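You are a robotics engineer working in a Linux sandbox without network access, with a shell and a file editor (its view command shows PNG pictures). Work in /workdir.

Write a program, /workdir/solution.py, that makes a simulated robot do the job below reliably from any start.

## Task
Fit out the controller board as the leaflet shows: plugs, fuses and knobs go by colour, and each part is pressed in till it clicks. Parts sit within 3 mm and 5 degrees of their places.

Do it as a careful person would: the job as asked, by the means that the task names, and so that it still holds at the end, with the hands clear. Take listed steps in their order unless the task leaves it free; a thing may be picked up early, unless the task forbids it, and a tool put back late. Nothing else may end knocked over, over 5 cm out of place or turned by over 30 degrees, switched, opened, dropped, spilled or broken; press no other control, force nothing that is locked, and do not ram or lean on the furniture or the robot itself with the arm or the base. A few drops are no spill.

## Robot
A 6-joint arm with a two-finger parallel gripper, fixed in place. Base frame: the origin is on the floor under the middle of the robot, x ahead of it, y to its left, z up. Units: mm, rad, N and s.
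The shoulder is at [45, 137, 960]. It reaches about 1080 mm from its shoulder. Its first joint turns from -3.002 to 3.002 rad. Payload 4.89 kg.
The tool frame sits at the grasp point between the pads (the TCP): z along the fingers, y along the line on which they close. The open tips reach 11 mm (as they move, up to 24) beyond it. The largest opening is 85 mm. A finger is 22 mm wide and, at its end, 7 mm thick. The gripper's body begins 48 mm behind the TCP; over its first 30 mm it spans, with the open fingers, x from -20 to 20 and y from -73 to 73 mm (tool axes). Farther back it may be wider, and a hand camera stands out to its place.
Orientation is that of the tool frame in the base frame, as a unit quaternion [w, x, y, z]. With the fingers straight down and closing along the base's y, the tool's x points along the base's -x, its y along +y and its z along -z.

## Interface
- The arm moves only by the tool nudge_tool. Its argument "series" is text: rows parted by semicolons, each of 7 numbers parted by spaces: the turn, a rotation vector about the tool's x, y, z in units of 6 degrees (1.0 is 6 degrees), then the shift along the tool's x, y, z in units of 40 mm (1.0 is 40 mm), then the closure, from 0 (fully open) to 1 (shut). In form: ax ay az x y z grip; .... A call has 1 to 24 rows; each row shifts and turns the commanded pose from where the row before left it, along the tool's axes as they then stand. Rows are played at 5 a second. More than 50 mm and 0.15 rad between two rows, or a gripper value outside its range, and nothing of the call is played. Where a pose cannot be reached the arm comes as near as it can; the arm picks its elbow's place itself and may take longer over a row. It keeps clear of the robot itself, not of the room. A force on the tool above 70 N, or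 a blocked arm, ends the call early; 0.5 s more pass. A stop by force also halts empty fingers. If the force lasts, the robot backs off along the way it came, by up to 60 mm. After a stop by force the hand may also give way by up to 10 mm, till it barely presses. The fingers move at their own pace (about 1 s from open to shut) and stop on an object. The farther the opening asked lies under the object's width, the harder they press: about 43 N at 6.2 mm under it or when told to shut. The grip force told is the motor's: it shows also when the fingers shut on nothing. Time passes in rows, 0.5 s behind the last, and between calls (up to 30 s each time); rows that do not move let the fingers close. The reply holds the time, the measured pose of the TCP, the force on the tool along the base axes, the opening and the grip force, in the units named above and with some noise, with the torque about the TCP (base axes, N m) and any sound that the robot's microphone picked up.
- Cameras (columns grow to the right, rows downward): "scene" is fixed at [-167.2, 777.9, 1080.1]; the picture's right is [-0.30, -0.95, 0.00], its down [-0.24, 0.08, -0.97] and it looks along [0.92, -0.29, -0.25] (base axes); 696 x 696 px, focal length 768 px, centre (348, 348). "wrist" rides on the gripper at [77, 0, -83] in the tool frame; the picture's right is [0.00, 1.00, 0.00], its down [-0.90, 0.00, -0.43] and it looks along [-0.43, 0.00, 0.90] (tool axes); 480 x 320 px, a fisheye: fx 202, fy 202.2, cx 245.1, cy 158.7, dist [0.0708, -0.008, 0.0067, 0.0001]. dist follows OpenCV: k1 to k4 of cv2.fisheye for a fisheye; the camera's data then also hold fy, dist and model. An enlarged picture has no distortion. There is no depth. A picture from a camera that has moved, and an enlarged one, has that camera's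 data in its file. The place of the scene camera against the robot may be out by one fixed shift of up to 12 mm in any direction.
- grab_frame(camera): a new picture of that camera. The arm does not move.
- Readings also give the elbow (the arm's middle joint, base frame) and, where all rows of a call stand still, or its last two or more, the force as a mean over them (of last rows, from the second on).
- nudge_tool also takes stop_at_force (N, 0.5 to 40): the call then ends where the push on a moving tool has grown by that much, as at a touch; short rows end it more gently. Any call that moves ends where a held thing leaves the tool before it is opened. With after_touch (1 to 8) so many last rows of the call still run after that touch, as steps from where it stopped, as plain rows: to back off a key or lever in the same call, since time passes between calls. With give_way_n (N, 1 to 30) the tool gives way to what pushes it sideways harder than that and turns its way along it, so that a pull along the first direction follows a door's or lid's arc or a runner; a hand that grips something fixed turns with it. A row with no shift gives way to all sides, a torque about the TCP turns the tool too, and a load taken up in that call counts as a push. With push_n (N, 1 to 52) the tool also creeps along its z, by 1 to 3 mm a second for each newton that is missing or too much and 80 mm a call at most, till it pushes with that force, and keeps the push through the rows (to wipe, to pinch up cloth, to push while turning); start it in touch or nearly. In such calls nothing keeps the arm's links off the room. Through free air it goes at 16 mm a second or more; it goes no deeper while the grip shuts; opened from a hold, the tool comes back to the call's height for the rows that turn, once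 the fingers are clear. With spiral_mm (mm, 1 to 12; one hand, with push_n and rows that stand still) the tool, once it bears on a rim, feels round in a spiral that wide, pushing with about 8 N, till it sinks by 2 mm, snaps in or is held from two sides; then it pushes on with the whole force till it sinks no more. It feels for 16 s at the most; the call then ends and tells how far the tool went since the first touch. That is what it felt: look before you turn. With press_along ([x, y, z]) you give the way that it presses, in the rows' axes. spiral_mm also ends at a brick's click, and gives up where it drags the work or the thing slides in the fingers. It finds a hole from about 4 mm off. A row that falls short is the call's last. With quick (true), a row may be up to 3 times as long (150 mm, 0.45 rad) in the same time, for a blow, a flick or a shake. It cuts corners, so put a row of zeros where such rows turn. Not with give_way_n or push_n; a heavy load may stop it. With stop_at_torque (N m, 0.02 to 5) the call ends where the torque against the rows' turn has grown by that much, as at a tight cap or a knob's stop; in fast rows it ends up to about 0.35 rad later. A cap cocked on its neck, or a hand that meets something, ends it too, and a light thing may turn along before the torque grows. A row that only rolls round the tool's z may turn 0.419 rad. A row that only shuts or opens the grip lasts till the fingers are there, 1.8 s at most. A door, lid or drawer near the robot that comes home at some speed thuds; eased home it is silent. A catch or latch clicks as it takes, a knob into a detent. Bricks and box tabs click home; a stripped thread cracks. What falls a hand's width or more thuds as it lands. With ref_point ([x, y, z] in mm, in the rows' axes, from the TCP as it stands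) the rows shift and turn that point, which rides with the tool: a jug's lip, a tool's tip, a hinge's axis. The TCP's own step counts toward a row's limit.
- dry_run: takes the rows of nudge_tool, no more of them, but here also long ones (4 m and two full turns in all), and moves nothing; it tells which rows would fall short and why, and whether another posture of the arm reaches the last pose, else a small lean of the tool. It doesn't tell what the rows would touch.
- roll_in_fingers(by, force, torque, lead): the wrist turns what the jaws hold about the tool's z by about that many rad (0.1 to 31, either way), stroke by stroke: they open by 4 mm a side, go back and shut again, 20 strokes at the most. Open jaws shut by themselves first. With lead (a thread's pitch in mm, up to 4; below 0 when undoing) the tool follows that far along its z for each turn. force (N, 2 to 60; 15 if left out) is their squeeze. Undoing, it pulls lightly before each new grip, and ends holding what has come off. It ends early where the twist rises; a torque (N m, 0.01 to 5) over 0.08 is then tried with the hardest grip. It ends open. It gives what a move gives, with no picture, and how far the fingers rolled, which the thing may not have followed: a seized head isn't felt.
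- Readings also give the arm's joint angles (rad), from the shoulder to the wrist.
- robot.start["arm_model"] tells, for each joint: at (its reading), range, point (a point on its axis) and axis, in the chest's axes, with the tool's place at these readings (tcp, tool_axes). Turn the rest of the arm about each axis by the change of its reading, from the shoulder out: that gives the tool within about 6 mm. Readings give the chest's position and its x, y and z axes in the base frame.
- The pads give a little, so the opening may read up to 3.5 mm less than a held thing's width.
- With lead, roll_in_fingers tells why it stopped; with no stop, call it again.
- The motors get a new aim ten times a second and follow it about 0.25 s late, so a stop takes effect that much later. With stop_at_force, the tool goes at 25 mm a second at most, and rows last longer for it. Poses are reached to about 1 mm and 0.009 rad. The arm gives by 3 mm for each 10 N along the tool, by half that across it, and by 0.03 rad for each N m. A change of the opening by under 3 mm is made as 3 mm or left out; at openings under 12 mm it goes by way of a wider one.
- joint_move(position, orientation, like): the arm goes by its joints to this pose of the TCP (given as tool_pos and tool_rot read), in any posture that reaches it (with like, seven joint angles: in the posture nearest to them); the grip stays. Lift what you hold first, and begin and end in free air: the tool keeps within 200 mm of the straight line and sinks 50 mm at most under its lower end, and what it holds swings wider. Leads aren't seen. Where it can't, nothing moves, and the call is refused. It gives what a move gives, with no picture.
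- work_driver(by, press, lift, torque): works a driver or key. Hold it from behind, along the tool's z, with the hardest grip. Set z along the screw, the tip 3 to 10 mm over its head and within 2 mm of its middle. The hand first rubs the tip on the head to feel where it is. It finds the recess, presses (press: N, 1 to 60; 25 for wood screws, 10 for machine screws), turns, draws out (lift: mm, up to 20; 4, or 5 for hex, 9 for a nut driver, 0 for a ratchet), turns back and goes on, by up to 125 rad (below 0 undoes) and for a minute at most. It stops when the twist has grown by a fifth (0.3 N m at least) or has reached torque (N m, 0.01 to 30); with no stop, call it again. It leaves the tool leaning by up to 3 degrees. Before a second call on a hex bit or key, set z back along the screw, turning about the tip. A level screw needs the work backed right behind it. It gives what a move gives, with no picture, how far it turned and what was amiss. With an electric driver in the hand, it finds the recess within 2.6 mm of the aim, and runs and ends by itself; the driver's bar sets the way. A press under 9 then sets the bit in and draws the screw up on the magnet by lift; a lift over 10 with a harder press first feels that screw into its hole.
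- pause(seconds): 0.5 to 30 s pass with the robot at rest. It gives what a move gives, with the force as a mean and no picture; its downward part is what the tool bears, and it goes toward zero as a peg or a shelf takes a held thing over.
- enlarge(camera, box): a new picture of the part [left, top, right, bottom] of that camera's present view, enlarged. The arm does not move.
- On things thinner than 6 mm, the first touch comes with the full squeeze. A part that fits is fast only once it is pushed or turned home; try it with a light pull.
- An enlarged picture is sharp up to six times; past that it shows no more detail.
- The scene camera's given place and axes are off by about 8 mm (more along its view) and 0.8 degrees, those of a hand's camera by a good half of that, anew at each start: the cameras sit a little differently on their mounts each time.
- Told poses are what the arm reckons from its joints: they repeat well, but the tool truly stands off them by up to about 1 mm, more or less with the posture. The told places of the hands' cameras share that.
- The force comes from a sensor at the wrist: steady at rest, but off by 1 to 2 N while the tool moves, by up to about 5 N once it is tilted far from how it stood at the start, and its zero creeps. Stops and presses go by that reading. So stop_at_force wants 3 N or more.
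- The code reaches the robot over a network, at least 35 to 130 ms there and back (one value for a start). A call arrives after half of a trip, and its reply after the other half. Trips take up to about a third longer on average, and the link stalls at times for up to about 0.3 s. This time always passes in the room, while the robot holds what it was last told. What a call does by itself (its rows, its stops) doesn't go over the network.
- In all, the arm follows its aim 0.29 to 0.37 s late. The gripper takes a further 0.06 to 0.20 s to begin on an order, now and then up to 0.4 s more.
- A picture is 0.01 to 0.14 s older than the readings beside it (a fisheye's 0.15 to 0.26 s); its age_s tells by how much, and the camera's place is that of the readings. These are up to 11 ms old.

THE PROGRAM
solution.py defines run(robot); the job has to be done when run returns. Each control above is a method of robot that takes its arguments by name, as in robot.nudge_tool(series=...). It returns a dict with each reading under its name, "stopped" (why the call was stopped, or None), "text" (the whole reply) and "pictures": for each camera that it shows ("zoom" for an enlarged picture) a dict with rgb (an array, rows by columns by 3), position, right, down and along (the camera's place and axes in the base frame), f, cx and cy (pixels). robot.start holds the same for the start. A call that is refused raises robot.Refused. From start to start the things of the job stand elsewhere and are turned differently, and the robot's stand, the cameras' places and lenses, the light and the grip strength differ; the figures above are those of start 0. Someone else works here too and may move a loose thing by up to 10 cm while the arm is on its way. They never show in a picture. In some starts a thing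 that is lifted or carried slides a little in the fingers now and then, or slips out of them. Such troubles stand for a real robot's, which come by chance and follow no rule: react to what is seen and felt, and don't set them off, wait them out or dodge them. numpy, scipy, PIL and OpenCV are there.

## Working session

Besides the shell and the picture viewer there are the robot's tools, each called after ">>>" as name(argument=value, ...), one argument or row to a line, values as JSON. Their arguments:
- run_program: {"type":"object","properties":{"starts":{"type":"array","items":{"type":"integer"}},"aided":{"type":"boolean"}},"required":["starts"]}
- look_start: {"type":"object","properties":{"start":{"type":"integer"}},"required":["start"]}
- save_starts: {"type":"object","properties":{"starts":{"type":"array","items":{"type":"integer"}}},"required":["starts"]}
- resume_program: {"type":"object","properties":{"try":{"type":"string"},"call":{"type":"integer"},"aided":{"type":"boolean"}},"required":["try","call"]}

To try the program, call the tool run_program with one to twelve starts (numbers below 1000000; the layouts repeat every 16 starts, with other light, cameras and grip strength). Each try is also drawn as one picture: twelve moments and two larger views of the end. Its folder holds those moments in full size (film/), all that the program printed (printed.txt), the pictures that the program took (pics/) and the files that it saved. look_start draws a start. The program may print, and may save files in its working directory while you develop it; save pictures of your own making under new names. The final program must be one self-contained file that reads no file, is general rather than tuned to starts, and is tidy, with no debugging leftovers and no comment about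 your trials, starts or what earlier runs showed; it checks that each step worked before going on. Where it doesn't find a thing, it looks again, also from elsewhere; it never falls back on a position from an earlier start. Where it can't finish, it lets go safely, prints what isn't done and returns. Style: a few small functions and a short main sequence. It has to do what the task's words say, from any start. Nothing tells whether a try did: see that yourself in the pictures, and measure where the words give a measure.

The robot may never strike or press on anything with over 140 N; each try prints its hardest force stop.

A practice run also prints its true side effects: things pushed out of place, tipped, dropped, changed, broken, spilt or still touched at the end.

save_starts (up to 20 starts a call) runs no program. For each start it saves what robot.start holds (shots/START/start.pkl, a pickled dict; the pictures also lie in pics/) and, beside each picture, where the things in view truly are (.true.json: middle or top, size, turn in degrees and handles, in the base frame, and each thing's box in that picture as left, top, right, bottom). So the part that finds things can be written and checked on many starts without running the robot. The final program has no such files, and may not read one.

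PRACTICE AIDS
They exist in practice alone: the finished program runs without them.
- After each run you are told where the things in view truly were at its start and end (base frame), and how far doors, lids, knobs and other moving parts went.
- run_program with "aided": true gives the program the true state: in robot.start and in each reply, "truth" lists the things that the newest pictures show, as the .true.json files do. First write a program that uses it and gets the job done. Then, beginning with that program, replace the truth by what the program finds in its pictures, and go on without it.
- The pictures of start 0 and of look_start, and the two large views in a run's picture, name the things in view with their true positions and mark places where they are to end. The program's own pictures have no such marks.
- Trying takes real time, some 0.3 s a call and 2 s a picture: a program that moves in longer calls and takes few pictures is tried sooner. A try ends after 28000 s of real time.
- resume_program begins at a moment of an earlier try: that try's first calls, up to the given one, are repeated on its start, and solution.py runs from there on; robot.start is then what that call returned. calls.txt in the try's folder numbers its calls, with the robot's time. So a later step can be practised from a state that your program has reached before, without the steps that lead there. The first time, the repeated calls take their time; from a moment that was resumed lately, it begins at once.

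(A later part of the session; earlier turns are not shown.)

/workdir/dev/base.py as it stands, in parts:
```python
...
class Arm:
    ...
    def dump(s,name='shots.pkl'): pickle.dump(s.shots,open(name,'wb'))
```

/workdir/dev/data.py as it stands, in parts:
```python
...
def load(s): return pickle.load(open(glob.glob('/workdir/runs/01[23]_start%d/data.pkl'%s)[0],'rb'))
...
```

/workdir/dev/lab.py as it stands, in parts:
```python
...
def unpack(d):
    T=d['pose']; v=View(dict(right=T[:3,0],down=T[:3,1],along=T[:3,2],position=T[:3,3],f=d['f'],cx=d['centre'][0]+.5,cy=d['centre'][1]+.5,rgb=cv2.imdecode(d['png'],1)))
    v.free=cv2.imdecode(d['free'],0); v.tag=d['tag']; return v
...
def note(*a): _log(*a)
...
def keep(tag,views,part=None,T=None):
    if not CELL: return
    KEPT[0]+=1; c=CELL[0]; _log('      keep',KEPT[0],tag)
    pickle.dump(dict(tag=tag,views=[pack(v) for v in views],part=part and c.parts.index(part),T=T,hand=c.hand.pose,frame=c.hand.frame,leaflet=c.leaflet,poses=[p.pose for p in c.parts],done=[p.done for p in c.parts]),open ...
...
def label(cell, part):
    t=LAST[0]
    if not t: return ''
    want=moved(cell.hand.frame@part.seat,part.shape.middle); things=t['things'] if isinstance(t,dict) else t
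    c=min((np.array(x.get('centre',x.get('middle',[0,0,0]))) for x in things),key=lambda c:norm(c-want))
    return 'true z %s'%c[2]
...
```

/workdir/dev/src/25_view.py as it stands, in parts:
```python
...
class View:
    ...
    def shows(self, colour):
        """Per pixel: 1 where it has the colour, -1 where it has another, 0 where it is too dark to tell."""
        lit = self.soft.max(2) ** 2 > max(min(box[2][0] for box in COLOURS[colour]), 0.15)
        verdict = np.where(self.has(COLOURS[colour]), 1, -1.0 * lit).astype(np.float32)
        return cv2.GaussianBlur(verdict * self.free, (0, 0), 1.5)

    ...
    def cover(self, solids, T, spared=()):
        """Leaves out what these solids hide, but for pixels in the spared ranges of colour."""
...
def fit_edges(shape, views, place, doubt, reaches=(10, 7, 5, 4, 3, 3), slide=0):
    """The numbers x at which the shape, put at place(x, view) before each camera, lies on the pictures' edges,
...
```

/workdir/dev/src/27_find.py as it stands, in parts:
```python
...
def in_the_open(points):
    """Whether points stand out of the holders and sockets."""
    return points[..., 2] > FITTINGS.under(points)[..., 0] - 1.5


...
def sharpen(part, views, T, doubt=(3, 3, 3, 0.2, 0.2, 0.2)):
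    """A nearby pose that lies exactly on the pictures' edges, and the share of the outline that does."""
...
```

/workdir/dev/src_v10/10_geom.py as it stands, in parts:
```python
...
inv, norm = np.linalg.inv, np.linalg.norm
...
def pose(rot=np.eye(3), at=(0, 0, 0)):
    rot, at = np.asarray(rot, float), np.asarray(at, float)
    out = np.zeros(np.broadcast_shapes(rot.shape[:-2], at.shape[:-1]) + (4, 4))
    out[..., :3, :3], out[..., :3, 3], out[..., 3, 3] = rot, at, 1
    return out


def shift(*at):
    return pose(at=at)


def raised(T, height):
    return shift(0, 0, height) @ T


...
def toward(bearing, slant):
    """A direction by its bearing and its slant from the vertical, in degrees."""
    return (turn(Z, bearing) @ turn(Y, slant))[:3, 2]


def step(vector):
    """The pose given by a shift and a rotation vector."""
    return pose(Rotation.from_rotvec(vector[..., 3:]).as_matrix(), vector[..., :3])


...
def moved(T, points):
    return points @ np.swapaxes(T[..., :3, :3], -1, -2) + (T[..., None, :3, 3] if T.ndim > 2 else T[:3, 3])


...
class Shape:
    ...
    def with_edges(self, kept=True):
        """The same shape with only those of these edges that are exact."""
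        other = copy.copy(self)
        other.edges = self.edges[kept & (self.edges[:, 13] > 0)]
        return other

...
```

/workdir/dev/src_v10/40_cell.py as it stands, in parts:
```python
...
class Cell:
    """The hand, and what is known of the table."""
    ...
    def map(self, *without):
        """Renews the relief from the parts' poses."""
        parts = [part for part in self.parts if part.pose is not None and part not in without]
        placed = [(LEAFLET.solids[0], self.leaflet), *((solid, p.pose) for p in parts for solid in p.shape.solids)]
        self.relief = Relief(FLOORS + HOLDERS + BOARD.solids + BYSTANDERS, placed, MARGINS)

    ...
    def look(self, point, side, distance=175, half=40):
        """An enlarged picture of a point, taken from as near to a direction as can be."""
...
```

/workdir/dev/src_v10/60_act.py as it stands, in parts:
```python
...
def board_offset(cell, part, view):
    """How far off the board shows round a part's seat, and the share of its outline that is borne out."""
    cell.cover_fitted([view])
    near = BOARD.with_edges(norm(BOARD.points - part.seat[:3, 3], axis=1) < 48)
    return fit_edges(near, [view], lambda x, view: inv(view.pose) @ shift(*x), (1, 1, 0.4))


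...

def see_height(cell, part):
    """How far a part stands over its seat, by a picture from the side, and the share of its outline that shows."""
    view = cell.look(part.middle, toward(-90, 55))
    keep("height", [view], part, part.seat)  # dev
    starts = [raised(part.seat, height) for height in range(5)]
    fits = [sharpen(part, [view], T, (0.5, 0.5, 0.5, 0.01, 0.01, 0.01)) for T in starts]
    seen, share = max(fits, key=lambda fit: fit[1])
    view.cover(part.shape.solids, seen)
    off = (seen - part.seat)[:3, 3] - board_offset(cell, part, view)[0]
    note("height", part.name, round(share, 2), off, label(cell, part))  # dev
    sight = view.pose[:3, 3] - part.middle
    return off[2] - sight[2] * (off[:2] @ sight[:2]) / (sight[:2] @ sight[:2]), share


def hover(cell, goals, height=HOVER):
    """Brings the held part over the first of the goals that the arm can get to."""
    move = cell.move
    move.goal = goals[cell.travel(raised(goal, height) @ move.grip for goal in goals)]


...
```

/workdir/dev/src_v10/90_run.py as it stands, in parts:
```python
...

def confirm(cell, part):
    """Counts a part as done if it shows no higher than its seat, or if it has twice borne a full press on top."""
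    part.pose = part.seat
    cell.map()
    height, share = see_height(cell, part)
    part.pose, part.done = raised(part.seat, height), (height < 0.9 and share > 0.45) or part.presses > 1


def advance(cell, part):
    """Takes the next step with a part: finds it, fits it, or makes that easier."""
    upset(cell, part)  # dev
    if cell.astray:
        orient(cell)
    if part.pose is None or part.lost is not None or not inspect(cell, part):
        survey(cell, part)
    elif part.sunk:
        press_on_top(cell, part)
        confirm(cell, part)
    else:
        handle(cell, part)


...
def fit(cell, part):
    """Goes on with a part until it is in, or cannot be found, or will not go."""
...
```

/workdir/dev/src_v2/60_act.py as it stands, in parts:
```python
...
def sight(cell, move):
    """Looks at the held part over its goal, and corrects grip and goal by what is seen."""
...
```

```bash
cd /workdir/dev; grep -h "tilts" ../runs/030_*/printed.txt; cat > t_lean.py <<'E'
exec(open('/workdir/dev/lab.py').read())
import re
class Fake:
    def __init__(s,n): s.start=pickle.load(open('/workdir/shots/%d/start.pkl'%(n%16),'rb'))
cell=Cell(Fake(0)); out=[]
runs=sorted(sum((glob.glob('/workdir/runs/%s_start*'%r) for r in sys.argv[2:]),[]))
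for run in runs:
    if not os.path.exists(run+'/log.txt'): continue
    L=open(run+'/log.txt').read().splitlines()
    for i,l in enumerate(L):
        m=re.search(r'keep (\d+) height',l)
        if not m: continue
        k=pickle.load(open(run+'/k%03d.pkl'%int(m[1]),'rb')); v=unpack(k['views'][0]); part=cell.parts[k['part']]
        for p,T,dn in zip(cell.parts,k['poses'],k['done']): p.pose,p.done=T,dn
        starts=[raised(part.seat,h) for h in range(5)]
        seen,share=max((sharpen(part,[v],T,(0.5,0.5,0.5,0.01,0.01,0.01)) for T in starts),key=lambda f:f[1])
        free=v.free.copy(); v.cover(part.shape.solids,seen); b=board_offset(cell,part,v)[0]; v.free=free
        off=(seen-part.seat)[:3,3]-b; sight=v.pose[:3,3]-part.middle
        h=off[2]-sight[2]*(off[:2]@sight[:2])/(sight[:2]@sight[:2]); lat=(off[0]*sight[1]-off[1]*sight[0])/norm(sight[:2])
        seat=shift(*b)@part.seat; shape=part.shape.with_edges(in_the_open(moved(part.seat,part.shape.points)))
        x,sh=fit_edges(shape,[v],lambda x,view:inv(view.pose)@seat@step(x),(0.3,0.3,0.5,0.04,0.04,0.02),(12,9,7,5,4,3,3))
        t=re.search(r'tilt (\S+)',L[i+1]) if i+1<len(L) else None
        out.append((os.path.basename(run),part.name,h,lat,share,*np.degrees(x[3:]),sh,t and t[1]))
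pickle.dump(out,open('/tmp/lean%s.pkl'%sys.argv[1],'wb'))
E
export OMP_NUM_THREADS=1 OPENBLAS_NUM_THREADS=1; (python3 t_lean.py a 030 026 & python3 t_lean.py b 024 025 023; wait); python3 - <<'E'
import pickle,numpy as np,collections
o=pickle.load(open('/tmp/leana.pkl','rb'))+pickle.load(open('/tmp/leanb.pkl','rb'))
by=collections.defaultdict(list)
for r in o: by[r[1].split()[1]].append(r)
for k,v in by.items():
    le=np.array([np.hypot(r[5],r[6]) for r in v]); print(k,len(v),'lean pct',np.percentile(le,[50,90,99,100]).round(1),'h',np.percentile([r[2] for r in v],[0,1,50,99,100]).round(2),'lat',np.percentile([abs(r[3]) for r in v],[50,99,100]).round(2))
for r in o:
    if (r[-1] not in (None,'None','0','0.0')) or np.hypot(r[5],r[6])>2: print(r[0],r[1],np.round(r[2:9],2),r[-1])
E
```

```text
tilts 16 [('white relay', 2), ('white relay', 1)]
tilts 16 []
tilts 16 []
tilts 16 [('white relay', 2)]
tilts 16 [('white relay', 1)]
tilts 16 [('white relay', 1), ('white relay', 1)]
tilts 16 [('grey terminal plug', 1), ('white relay', 1), ('white relay', 2)]
tilts 16 [('white relay', 1)]
tilts 16 [('white relay', 1), ('white relay', 1)]
tilts 16 [('white relay', 2)]
tilts 16 [('white relay', 2)]
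plug 176 lean pct [0.4 1.3 2.6 2.9] h [-0.2  -0.17  0.07  2.03  2.34] lat [0.15 0.43 0.45]
transformer 42 lean pct [0.6 0.8 0.9 0.9] h [-0.49 -0.44  0.04  0.29  0.31] lat [0.11 0.22 0.23]
relay 124 lean pct [0.9 1.7 3.2 3.4] h [-0.61 -0.58 -0.35  0.27  0.48] lat [0.05 0.16 0.32]
card 86 lean pct [0.5 1.  1.9 2.5] h [-0.82 -0.34  0.38  2.83  3.38] lat [0.18 0.59 0.74]
fuse 129 lean pct [0.5 0.9 1.6 2.5] h [0.14 0.17 0.35 2.43 4.92] lat [0.26 0.48 0.53]
knob 122 lean pct [0.5 0.7 0.8 0.8] h [0.01 0.02 0.16 0.39 0.42] lat [0.04 0.17 0.25]
026_start244 white relay [-0.37 -0.    0.77  2.63 -0.01 -0.43  0.91] None
026_start248 grey plug [ 0.45 -0.05  0.65  2.65  0.23  0.53  0.73] None
026_start251 grey plug [ 0.19 -0.34  0.66  2.57  0.49  0.72  0.71] None
026_start252 grey plug [ 0.14  0.17  0.67  2.19 -0.22  0.19  0.72] None
026_start252 white relay [-0.5  -0.02  0.73  2.58 -0.18  0.16  0.88] None
026_start253 white relay [-0.45 -0.05  0.78  2.38 -0.01  0.18  0.92] None
030_start264 orange plug [0.03 0.11 0.76 0.56 0.01 0.28 0.76] 1
030_start264 blue plug [ 0.48 -0.45  0.78 -1.26  0.27  0.26  0.72] 1
030_start264 grey plug [0.22 0.09 0.62 1.22 0.07 0.32 0.73] 1
030_start264 white relay [ 0.48  0.04  0.82 -1.61  0.01 -0.14  0.91] 2
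030_start264 purple card [ 0.52 -0.14  0.9   0.1   0.51  0.66  0.86] 1
030_start265 purple card [ 0.47 -0.05  0.92 -0.05  0.15  0.82  0.91] 1
030_start265 purple card [ 0.4  -0.04  0.95 -0.34  0.04  0.38  0.94] 1
030_start266 white relay [-0.33  0.04  0.89  0.91 -0.06  0.46  0.91] 1
030_start266 purple card [ 0.59  0.25  0.85 -0.72 -0.04  0.41  0.83] 1
030_start267 blue plug [ 0.25 -0.39  0.84 -0.77  0.23  0.25  0.76] 1
030_start267 grey plug [ 0.04 -0.26  0.74  1.2   0.36  0.25  0.72] 1
030_start267 white relay [-0.47  0.09  0.9   0.9  -0.17  0.46  0.89] 1
030_start267 white relay [-0.52  0.06  0.93  1.16 -0.11  0.05  0.93] 1
030_start267 white relay [-0.46  0.04  0.93  0.8  -0.12  0.1   0.94] 1
030_start267 purple card [-0.11 -0.25  0.88  0.14  0.52  0.58  0.88] 2
030_start267 purple card [ 0.24 -0.27  0.95  0.44  0.25  0.27  0.91] 1
030_start267 blue fuse [ 0.28 -0.26  0.85  0.47  0.48  0.18  0.87] 1
030_start272 orange plug [-0.08  0.17  0.73  0.65 -0.14 -0.01  0.73] 1
030_start272 blue plug [-0.13  0.05  0.78  0.75 -0.12  0.05  0.78] 1
030_start272 white relay [-0.5   0.09  0.85  1.3  -0.25 -0.18  0.84] 1
030_start272 white relay [-0.45 -0.08  0.91  1.28 -0.01  0.08  0.91] 1
030_start272 white relay [-0.41  0.01  0.91  1.08 -0.1   0.16  0.92] 1
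030_start272 purple card [ 0.51  0.18  0.96 -0.1   0.03  0.48  0.89] 1
030_start272 purple card [-0.23 -0.03  0.89  0.09  0.    0.33  0.92] 2
030_start272 blue fuse [ 0.24  0.13  0.95  0.44 -0.05 -0.29  0.95] 1
030_start273 orange plug [ 0.23 -0.16  0.86 -0.9  -0.05 -0.1   0.8 ] 1
030_start275 orange plug [ 0.1  -0.36  0.75 -0.02  0.31  0.24  0.73] 1
030_start275 grey plug [ 0.49 -0.39  0.7   1.99  0.27  0.17  0.82] 0
030_start275 white relay [-0.43  0.06  0.88  0.93 -0.07 -0.66  0.88] 1
030_start275 white relay [-0.5   0.04  0.68  2.15 -0.04  0.52  0.87] 2
030_start275 white relay [-0.49 -0.02  0.89  1.11  0.15 -0.04  0.88] 1
030_start275 purple card [ 0.31 -0.5   0.94 -0.2   0.09  0.25  0.87] 1
030_start275 yellow fuse [ 0.27 -0.43  0.88  0.96  0.23  0.45  0.93] 1
030_start276 grey plug [ 0.3  -0.2   0.64  2.92  0.42  0.13  0.68] 3
030_start276 white relay [-0.27 -0.    0.78  1.57 -0.01 -0.12  0.86] 1
030_start276 white relay [ 0.14 -0.02  0.85 -0.05  0.15 -0.01  0.85] 1
030_start276 purple card [0.2  0.07 0.85 0.2  0.13 0.23 0.85] 2
030_start276 purple card [ 0.35  0.23  0.96  0.17 -0.16  0.14  0.96] 1
030_start276 red fuse [ 0.32  0.16  0.85  0.35 -0.1  -0.52  0.87] 1
030_start277 grey plug [ 0.21 -0.25  0.83  1.03  0.26  0.38  0.81] 1
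030_start277 white relay [-0.41  0.04  0.92  1.16 -0.21  0.33  0.93] 1
030_start277 white relay [-0.29  0.04  0.94  0.93 -0.12  0.15  0.94] 1
030_start277 purple card [ 0.13  0.11  0.85 -0.17  0.15  0.42  0.83] 2
030_start277 purple card [ 0.36 -0.28  0.9  -0.38  0.12  0.32  0.89] 1
030_start279 blue plug [-0.06 -0.2   0.77  0.45  0.11  0.2   0.76] 1
030_start279 white relay [-0.32  0.08  0.94  0.94 -0.32  0.07  0.93] 1
030_start279 white relay [-0.26  0.1   0.71  2.05 -0.07 -0.04  0.87] 2
030_start279 purple card [ 0.26 -0.2   0.87  1.12 -0.1   0.26  0.9 ] 2
030_start279 purple card [ 0.25 -0.08  0.95  0.26 -0.1   0.35  0.95] 1
030_start279 blue fuse [ 0.27 -0.15  0.86  0.47 -0.14  0.54  0.89] 1
030_start279 yellow fuse [ 0.32 -0.39  0.88  0.84  0.37  0.21  0.87] 1
030_start282 orange plug [-0.05 -0.02  0.76  0.32 -0.13  0.18  0.74] 1
030_start282 grey plug [ 0.    0.23  0.75  1.02 -0.3  -0.1   0.71] 1
030_start282 white relay [-0.4   0.04  0.87  1.25 -0.11 -0.16  0.88] 1
030_start282 purple card [ 0.39 -0.23  0.93  0.15  0.12  0.4   0.86] 1
030_start282 red fuse [ 0.42 -0.35  0.89 -0.18  0.46  0.28  0.9 ] 1
030_start287 white relay [-0.42  0.05  0.86  1.4  -0.03 -0.07  0.87] 1
030_start287 red fuse [ 0.31 -0.41  0.97 -0.47  0.28  0.44  0.97] 1
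030_start287 yellow fuse [ 0.31 -0.38  0.88  0.58  0.39  0.3   0.87] 1
024_start228 grey plug [ 0.07  0.21  0.62  2.07 -0.23 -0.42  0.7 ] None
024_start228 white relay [-0.59 -0.03  0.73  3.42  0.1   0.02  0.87] None
024_start230 blue plug [ 2.34 -0.25  0.88 -2.28 -0.72  0.64  0.36] None
024_start902 purple card [ 2.   -0.1   0.68 -2.42  0.46  0.45  0.63] None
024_start902 yellow fuse [ 1.84  0.02  0.94 -2.52  0.02 -0.22  0.95] None
025_start237 white relay [-0.49 -0.05  0.79  3.33 -0.14 -0.13  0.94] None
025_start237 white relay [-0.44 -0.08  0.77  2.22 -0.02  0.21  0.94] None
025_start242 white relay [-0.43 -0.    0.69  2.3   0.    0.16  0.85] None
025_start242 white relay [-0.47  0.03  0.69  2.1  -0.05  0.28  0.86] None
025_start243 white relay [-0.29  0.04  0.76  2.18 -0.25  0.03  0.94] None
```

```bash
cd /workdir/dev; python3 - <<'E'
p='src/60_act.py'; s=open(p).read()
old=s[s.index('def see_height'):s.index('def hover')]
new='''def see_stand(cell, part):
    """By a picture from the side: how far a part stands over its seat, by how many degrees it leans, and the share
    of its outline that shows."""
    view = cell.look(part.middle, toward(-90, 55))
    keep("height", [view], part, part.seat)  # dev
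    starts = [raised(part.seat, height) for height in range(5)]
    fits = [sharpen(part, [view], T, (0.5, 0.5, 0.5, 0.01, 0.01, 0.01)) for T in starts]
    seen, share = max(fits, key=lambda fit: fit[1])
    lean = np.degrees(norm(sharpen(part, [view], seen, (0.5, 0.5, 0.5, 0.05, 0.05, 0.02))[0][:2, 2]))
    view.cover(part.shape.solids, seen)
    off = (seen - part.seat)[:3, 3] - board_offset(cell, part, view)[0]
    note("height", part.name, round(share, 2), off, "lean %.1f" % lean, label(cell, part))  # dev
    sight = view.pose[:3, 3] - part.middle
    return off[2] - sight[2] * (off[:2] @ sight[:2]) / (sight[:2] @ sight[:2]), lean, share


'''
s=s.replace(old,new); open(p,'w').write(s)
p='src/90_run.py'; s=open(p).read()
old=s[s.index('def confirm'):s.index('def advance')]
new='''def confirm(cell, part):
    """Counts a part as done if it shows upright and right down, or if it has twice borne a full press on top."""
    part.pose = part.seat
    cell.map()
    height, lean, share = see_stand(cell, part)
    lean = fussy(part, lean)  # dev
    part.pose = raised(part.seat, height)
    part.done = (height < 0.9 and lean < 3 and share > 0.45) or part.presses > 1


'''
s=s.replace(old,new); open(p,'w').write(s)
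E
echo "def fussy(part, lean): return lean" >> lab.py
sed -e 's/^        t=re.search(r.tilt/        x[3]=norm(sharpen(part,[v],seen,(0.5,0.5,0.5,0.05,0.05,0.02))[0][:2,2]); x[4]=0\n&/' t_lean.py > t_lean2.py; cp /tmp/leana.pkl /tmp/leana0.pkl; cp /tmp/leanb.pkl /tmp/leanb0.pkl
export OMP_NUM_THREADS=1 OPENBLAS_NUM_THREADS=1; (python3 t_lean2.py a 030 026 & python3 t_lean2.py b 024 025 023; wait); python3 - <<'E'
import pickle,numpy as np,collections
L=lambda s:pickle.load(open('/tmp/leana%s.pkl'%s,'rb'))+pickle.load(open('/tmp/leanb%s.pkl'%s,'rb'))
o,o0=L(''),L('0')
by=collections.defaultdict(list)
for r in o:
    if r[-1] is not None: by[r[1].split()[1],r[-1]].append(r[5])
for k,v in sorted(by.items()): print(k,len(v),np.percentile(v,[0,50,100]).round(1))
for r,r0 in zip(o,o0):
    if r[5]>2.4 or np.hypot(r0[5],r0[6])>2.4: print(r[0],r[1],'h %.1f new %.1f old %.1f'%(r[2],r[5],np.hypot(r0[5],r0[6])),r[-1])
E
```

```text
('card', '0') 6 [0.3 0.4 0.7]
('card', '1') 11 [0.1 0.6 0.9]
('card', '2') 5 [1.1 1.2 1.7]
('fuse', '0') 24 [0.4 0.9 1.5]
('fuse', '1') 9 [0.4 1.1 1.5]
('knob', '0') 33 [0.1 0.5 0.7]
('plug', '0') 34 [0.  0.5 2.9]
('plug', '1') 13 [0.1 0.9 1.7]
('plug', '3') 1 [3.7 3.7 3.7]
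('relay', '0') 16 [0.1 0.4 0.8]
('relay', '1') 16 [0.2 1.1 1.7]
('relay', '2') 3 [1.7 2.1 2.4]
('transformer', '0') 12 [0.4 0.6 1. ]
026_start244 white relay h -0.4 new 2.9 old 2.6 None
026_start248 grey plug h 0.5 new 5.3 old 2.7 None
026_start251 grey plug h 0.2 new 3.5 old 2.6 None
026_start252 grey plug h 0.1 new 2.6 old 2.2 None
026_start252 white relay h -0.5 new 2.9 old 2.6 None
026_start253 white relay h -0.4 new 2.7 old 2.4 None
030_start275 grey plug h 0.5 new 2.9 old 2.0 0
030_start276 grey plug h 0.3 new 3.7 old 2.9 3
024_start228 white relay h -0.6 new 3.8 old 3.4 None
024_start231 copper transformer h -0.0 new 2.7 old 0.6 None
024_start902 copper transformer h 0.1 new 2.7 old 0.9 None
024_start902 purple card h 2.0 new 1.0 old 2.5 None
024_start902 yellow fuse h 1.8 new 0.8 old 2.5 None
025_start237 white relay h -0.5 new 3.8 old 3.3 None
025_start237 white relay h -0.4 new 2.5 old 2.2 None
025_start239 grey plug h 0.2 new 2.8 old 0.7 None
025_start242 white relay h -0.4 new 2.5 old 2.3 None
025_start243 white relay h -0.3 new 2.5 old 2.2 None
```

```bash
cd /workdir/dev; python3 - <<'E'
p='src/60_act.py'; s=open(p).read()
old=s[s.index('    lean = np.degrees(norm(sharpen'):s.index('def hover')]
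new='''    around = copy.deepcopy(view)
    around.cover(part.shape.solids, seen)
    seat = shift(*board_offset(cell, part, around)[0]) @ part.seat
    off, sight = (seen - seat)[:3, 3], view.pose[:3, 3] - part.middle
    shape = part.shape.with_edges(in_the_open(moved(part.seat, part.shape.points)))
    x, _ = fit_edges(shape, [view], lambda x, view: inv(view.pose) @ seat @ step(x), (0.3, 0.3, 0.5, 0.04, 0.04, 0.02))
    note("height", part.name, round(share, 2), off, "lean %.1f" % np.degrees(norm(x[3:5])), label(cell, part))  # dev
    return off[2] - sight[2] * (off[:2] @ sight[:2]) / (sight[:2] @ sight[:2]), np.degrees(norm(x[3:5])), share


'''
s=s.replace(old,new); open(p,'w').write(s)
E
cat > t_lean3.py <<'E'
exec(open('/workdir/dev/lab.py').read())
import re
class Fake:
    def __init__(s,n): s.start=pickle.load(open('/workdir/shots/%d/start.pkl'%(n%16),'rb'))
cell=Cell(Fake(0)); out=[]
for run in sorted(sum((glob.glob('/workdir/runs/%s_start*'%r) for r in sys.argv[2:]),[])):
    if not os.path.exists(run+'/log.txt'): continue
    L=open(run+'/log.txt').read().splitlines()
    for i,l in enumerate(L):
        m=re.search(r'keep (\d+) height',l)
        if not m: continue
        k=pickle.load(open(run+'/k%03d.pkl'%int(m[1]),'rb')); v=unpack(k['views'][0]); part=cell.parts[k['part']]
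        for p,T,dn in zip(cell.parts,k['poses'],k['done']): p.pose,p.done=T,dn
        cell.look=lambda *a:v
        h,lean,share=see_stand(cell,part)
        t=re.search(r'tilt (\S+)',L[i+1]) if i+1<len(L) else None
        out.append((os.path.basename(run),part.name,h,0,share,lean,0,0,0,t and t[1]))
pickle.dump(out,open('/tmp/lean%s.pkl'%sys.argv[1],'wb'))
E
export OMP_NUM_THREADS=1 OPENBLAS_NUM_THREADS=1; (python3 t_lean3.py a 030 026 & python3 t_lean3.py b 024 025 023; wait); python3 - <<'E'
import pickle,numpy as np,collections
L=lambda s:pickle.load(open('/tmp/leana%s.pkl'%s,'rb'))+pickle.load(open('/tmp/leanb%s.pkl'%s,'rb'))
o,o0=L(''),L('0')
print(len(o),max(abs(a[2]-b[2]) for a,b in zip(o,o0)))
by=collections.defaultdict(list)
for r in o:
    if r[-1] is not None: by[r[1].split()[1],r[-1]].append(r[5])
for k,v in sorted(by.items()): print(k,len(v),np.percentile(v,[0,50,100]).round(1))
for r,r0 in zip(o,o0):
    if r[5]>2.4 or np.hypot(r0[5],r0[6])>2.4: print(r[0],r[1],'h %.1f new %.1f old %.1f'%(r[2],r[5],np.hypot(r0[5],r0[6])),r[-1])
E
```

```text
679 4.884981308350689e-15
('card', '0') 6 [0.5 0.7 1. ]
('card', '1') 11 [0.1 0.3 0.8]
('card', '2') 5 [0.1 0.2 1.1]
('fuse', '0') 24 [0.1 0.4 0.9]
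('fuse', '1') 9 [0.4 0.5 1. ]
('knob', '0') 33 [0.2 0.5 0.7]
('plug', '0') 34 [0.1 0.4 1.2]
('plug', '1') 13 [0.3 0.8 1.3]
('plug', '3') 1 [3. 3. 3.]
('relay', '0') 16 [0.1 0.4 0.8]
('relay', '1') 16 [0.2 1.1 1.6]
('relay', '2') 3 [1.6 2.1 2.2]
('transformer', '0') 12 [0.4 0.5 0.8]
026_start244 white relay h -0.4 new 2.6 old 2.6 None
026_start248 grey plug h 0.5 new 2.7 old 2.7 None
026_start251 grey plug h 0.2 new 2.6 old 2.6 None
026_start252 white relay h -0.5 new 2.6 old 2.6 None
030_start276 grey plug h 0.3 new 3.0 old 2.9 3
024_start228 white relay h -0.6 new 3.4 old 3.4 None
024_start902 purple card h 2.0 new 0.9 old 2.5 None
024_start902 yellow fuse h 1.8 new 0.6 old 2.5 None
025_start237 white relay h -0.5 new 3.3 old 3.3 None
```

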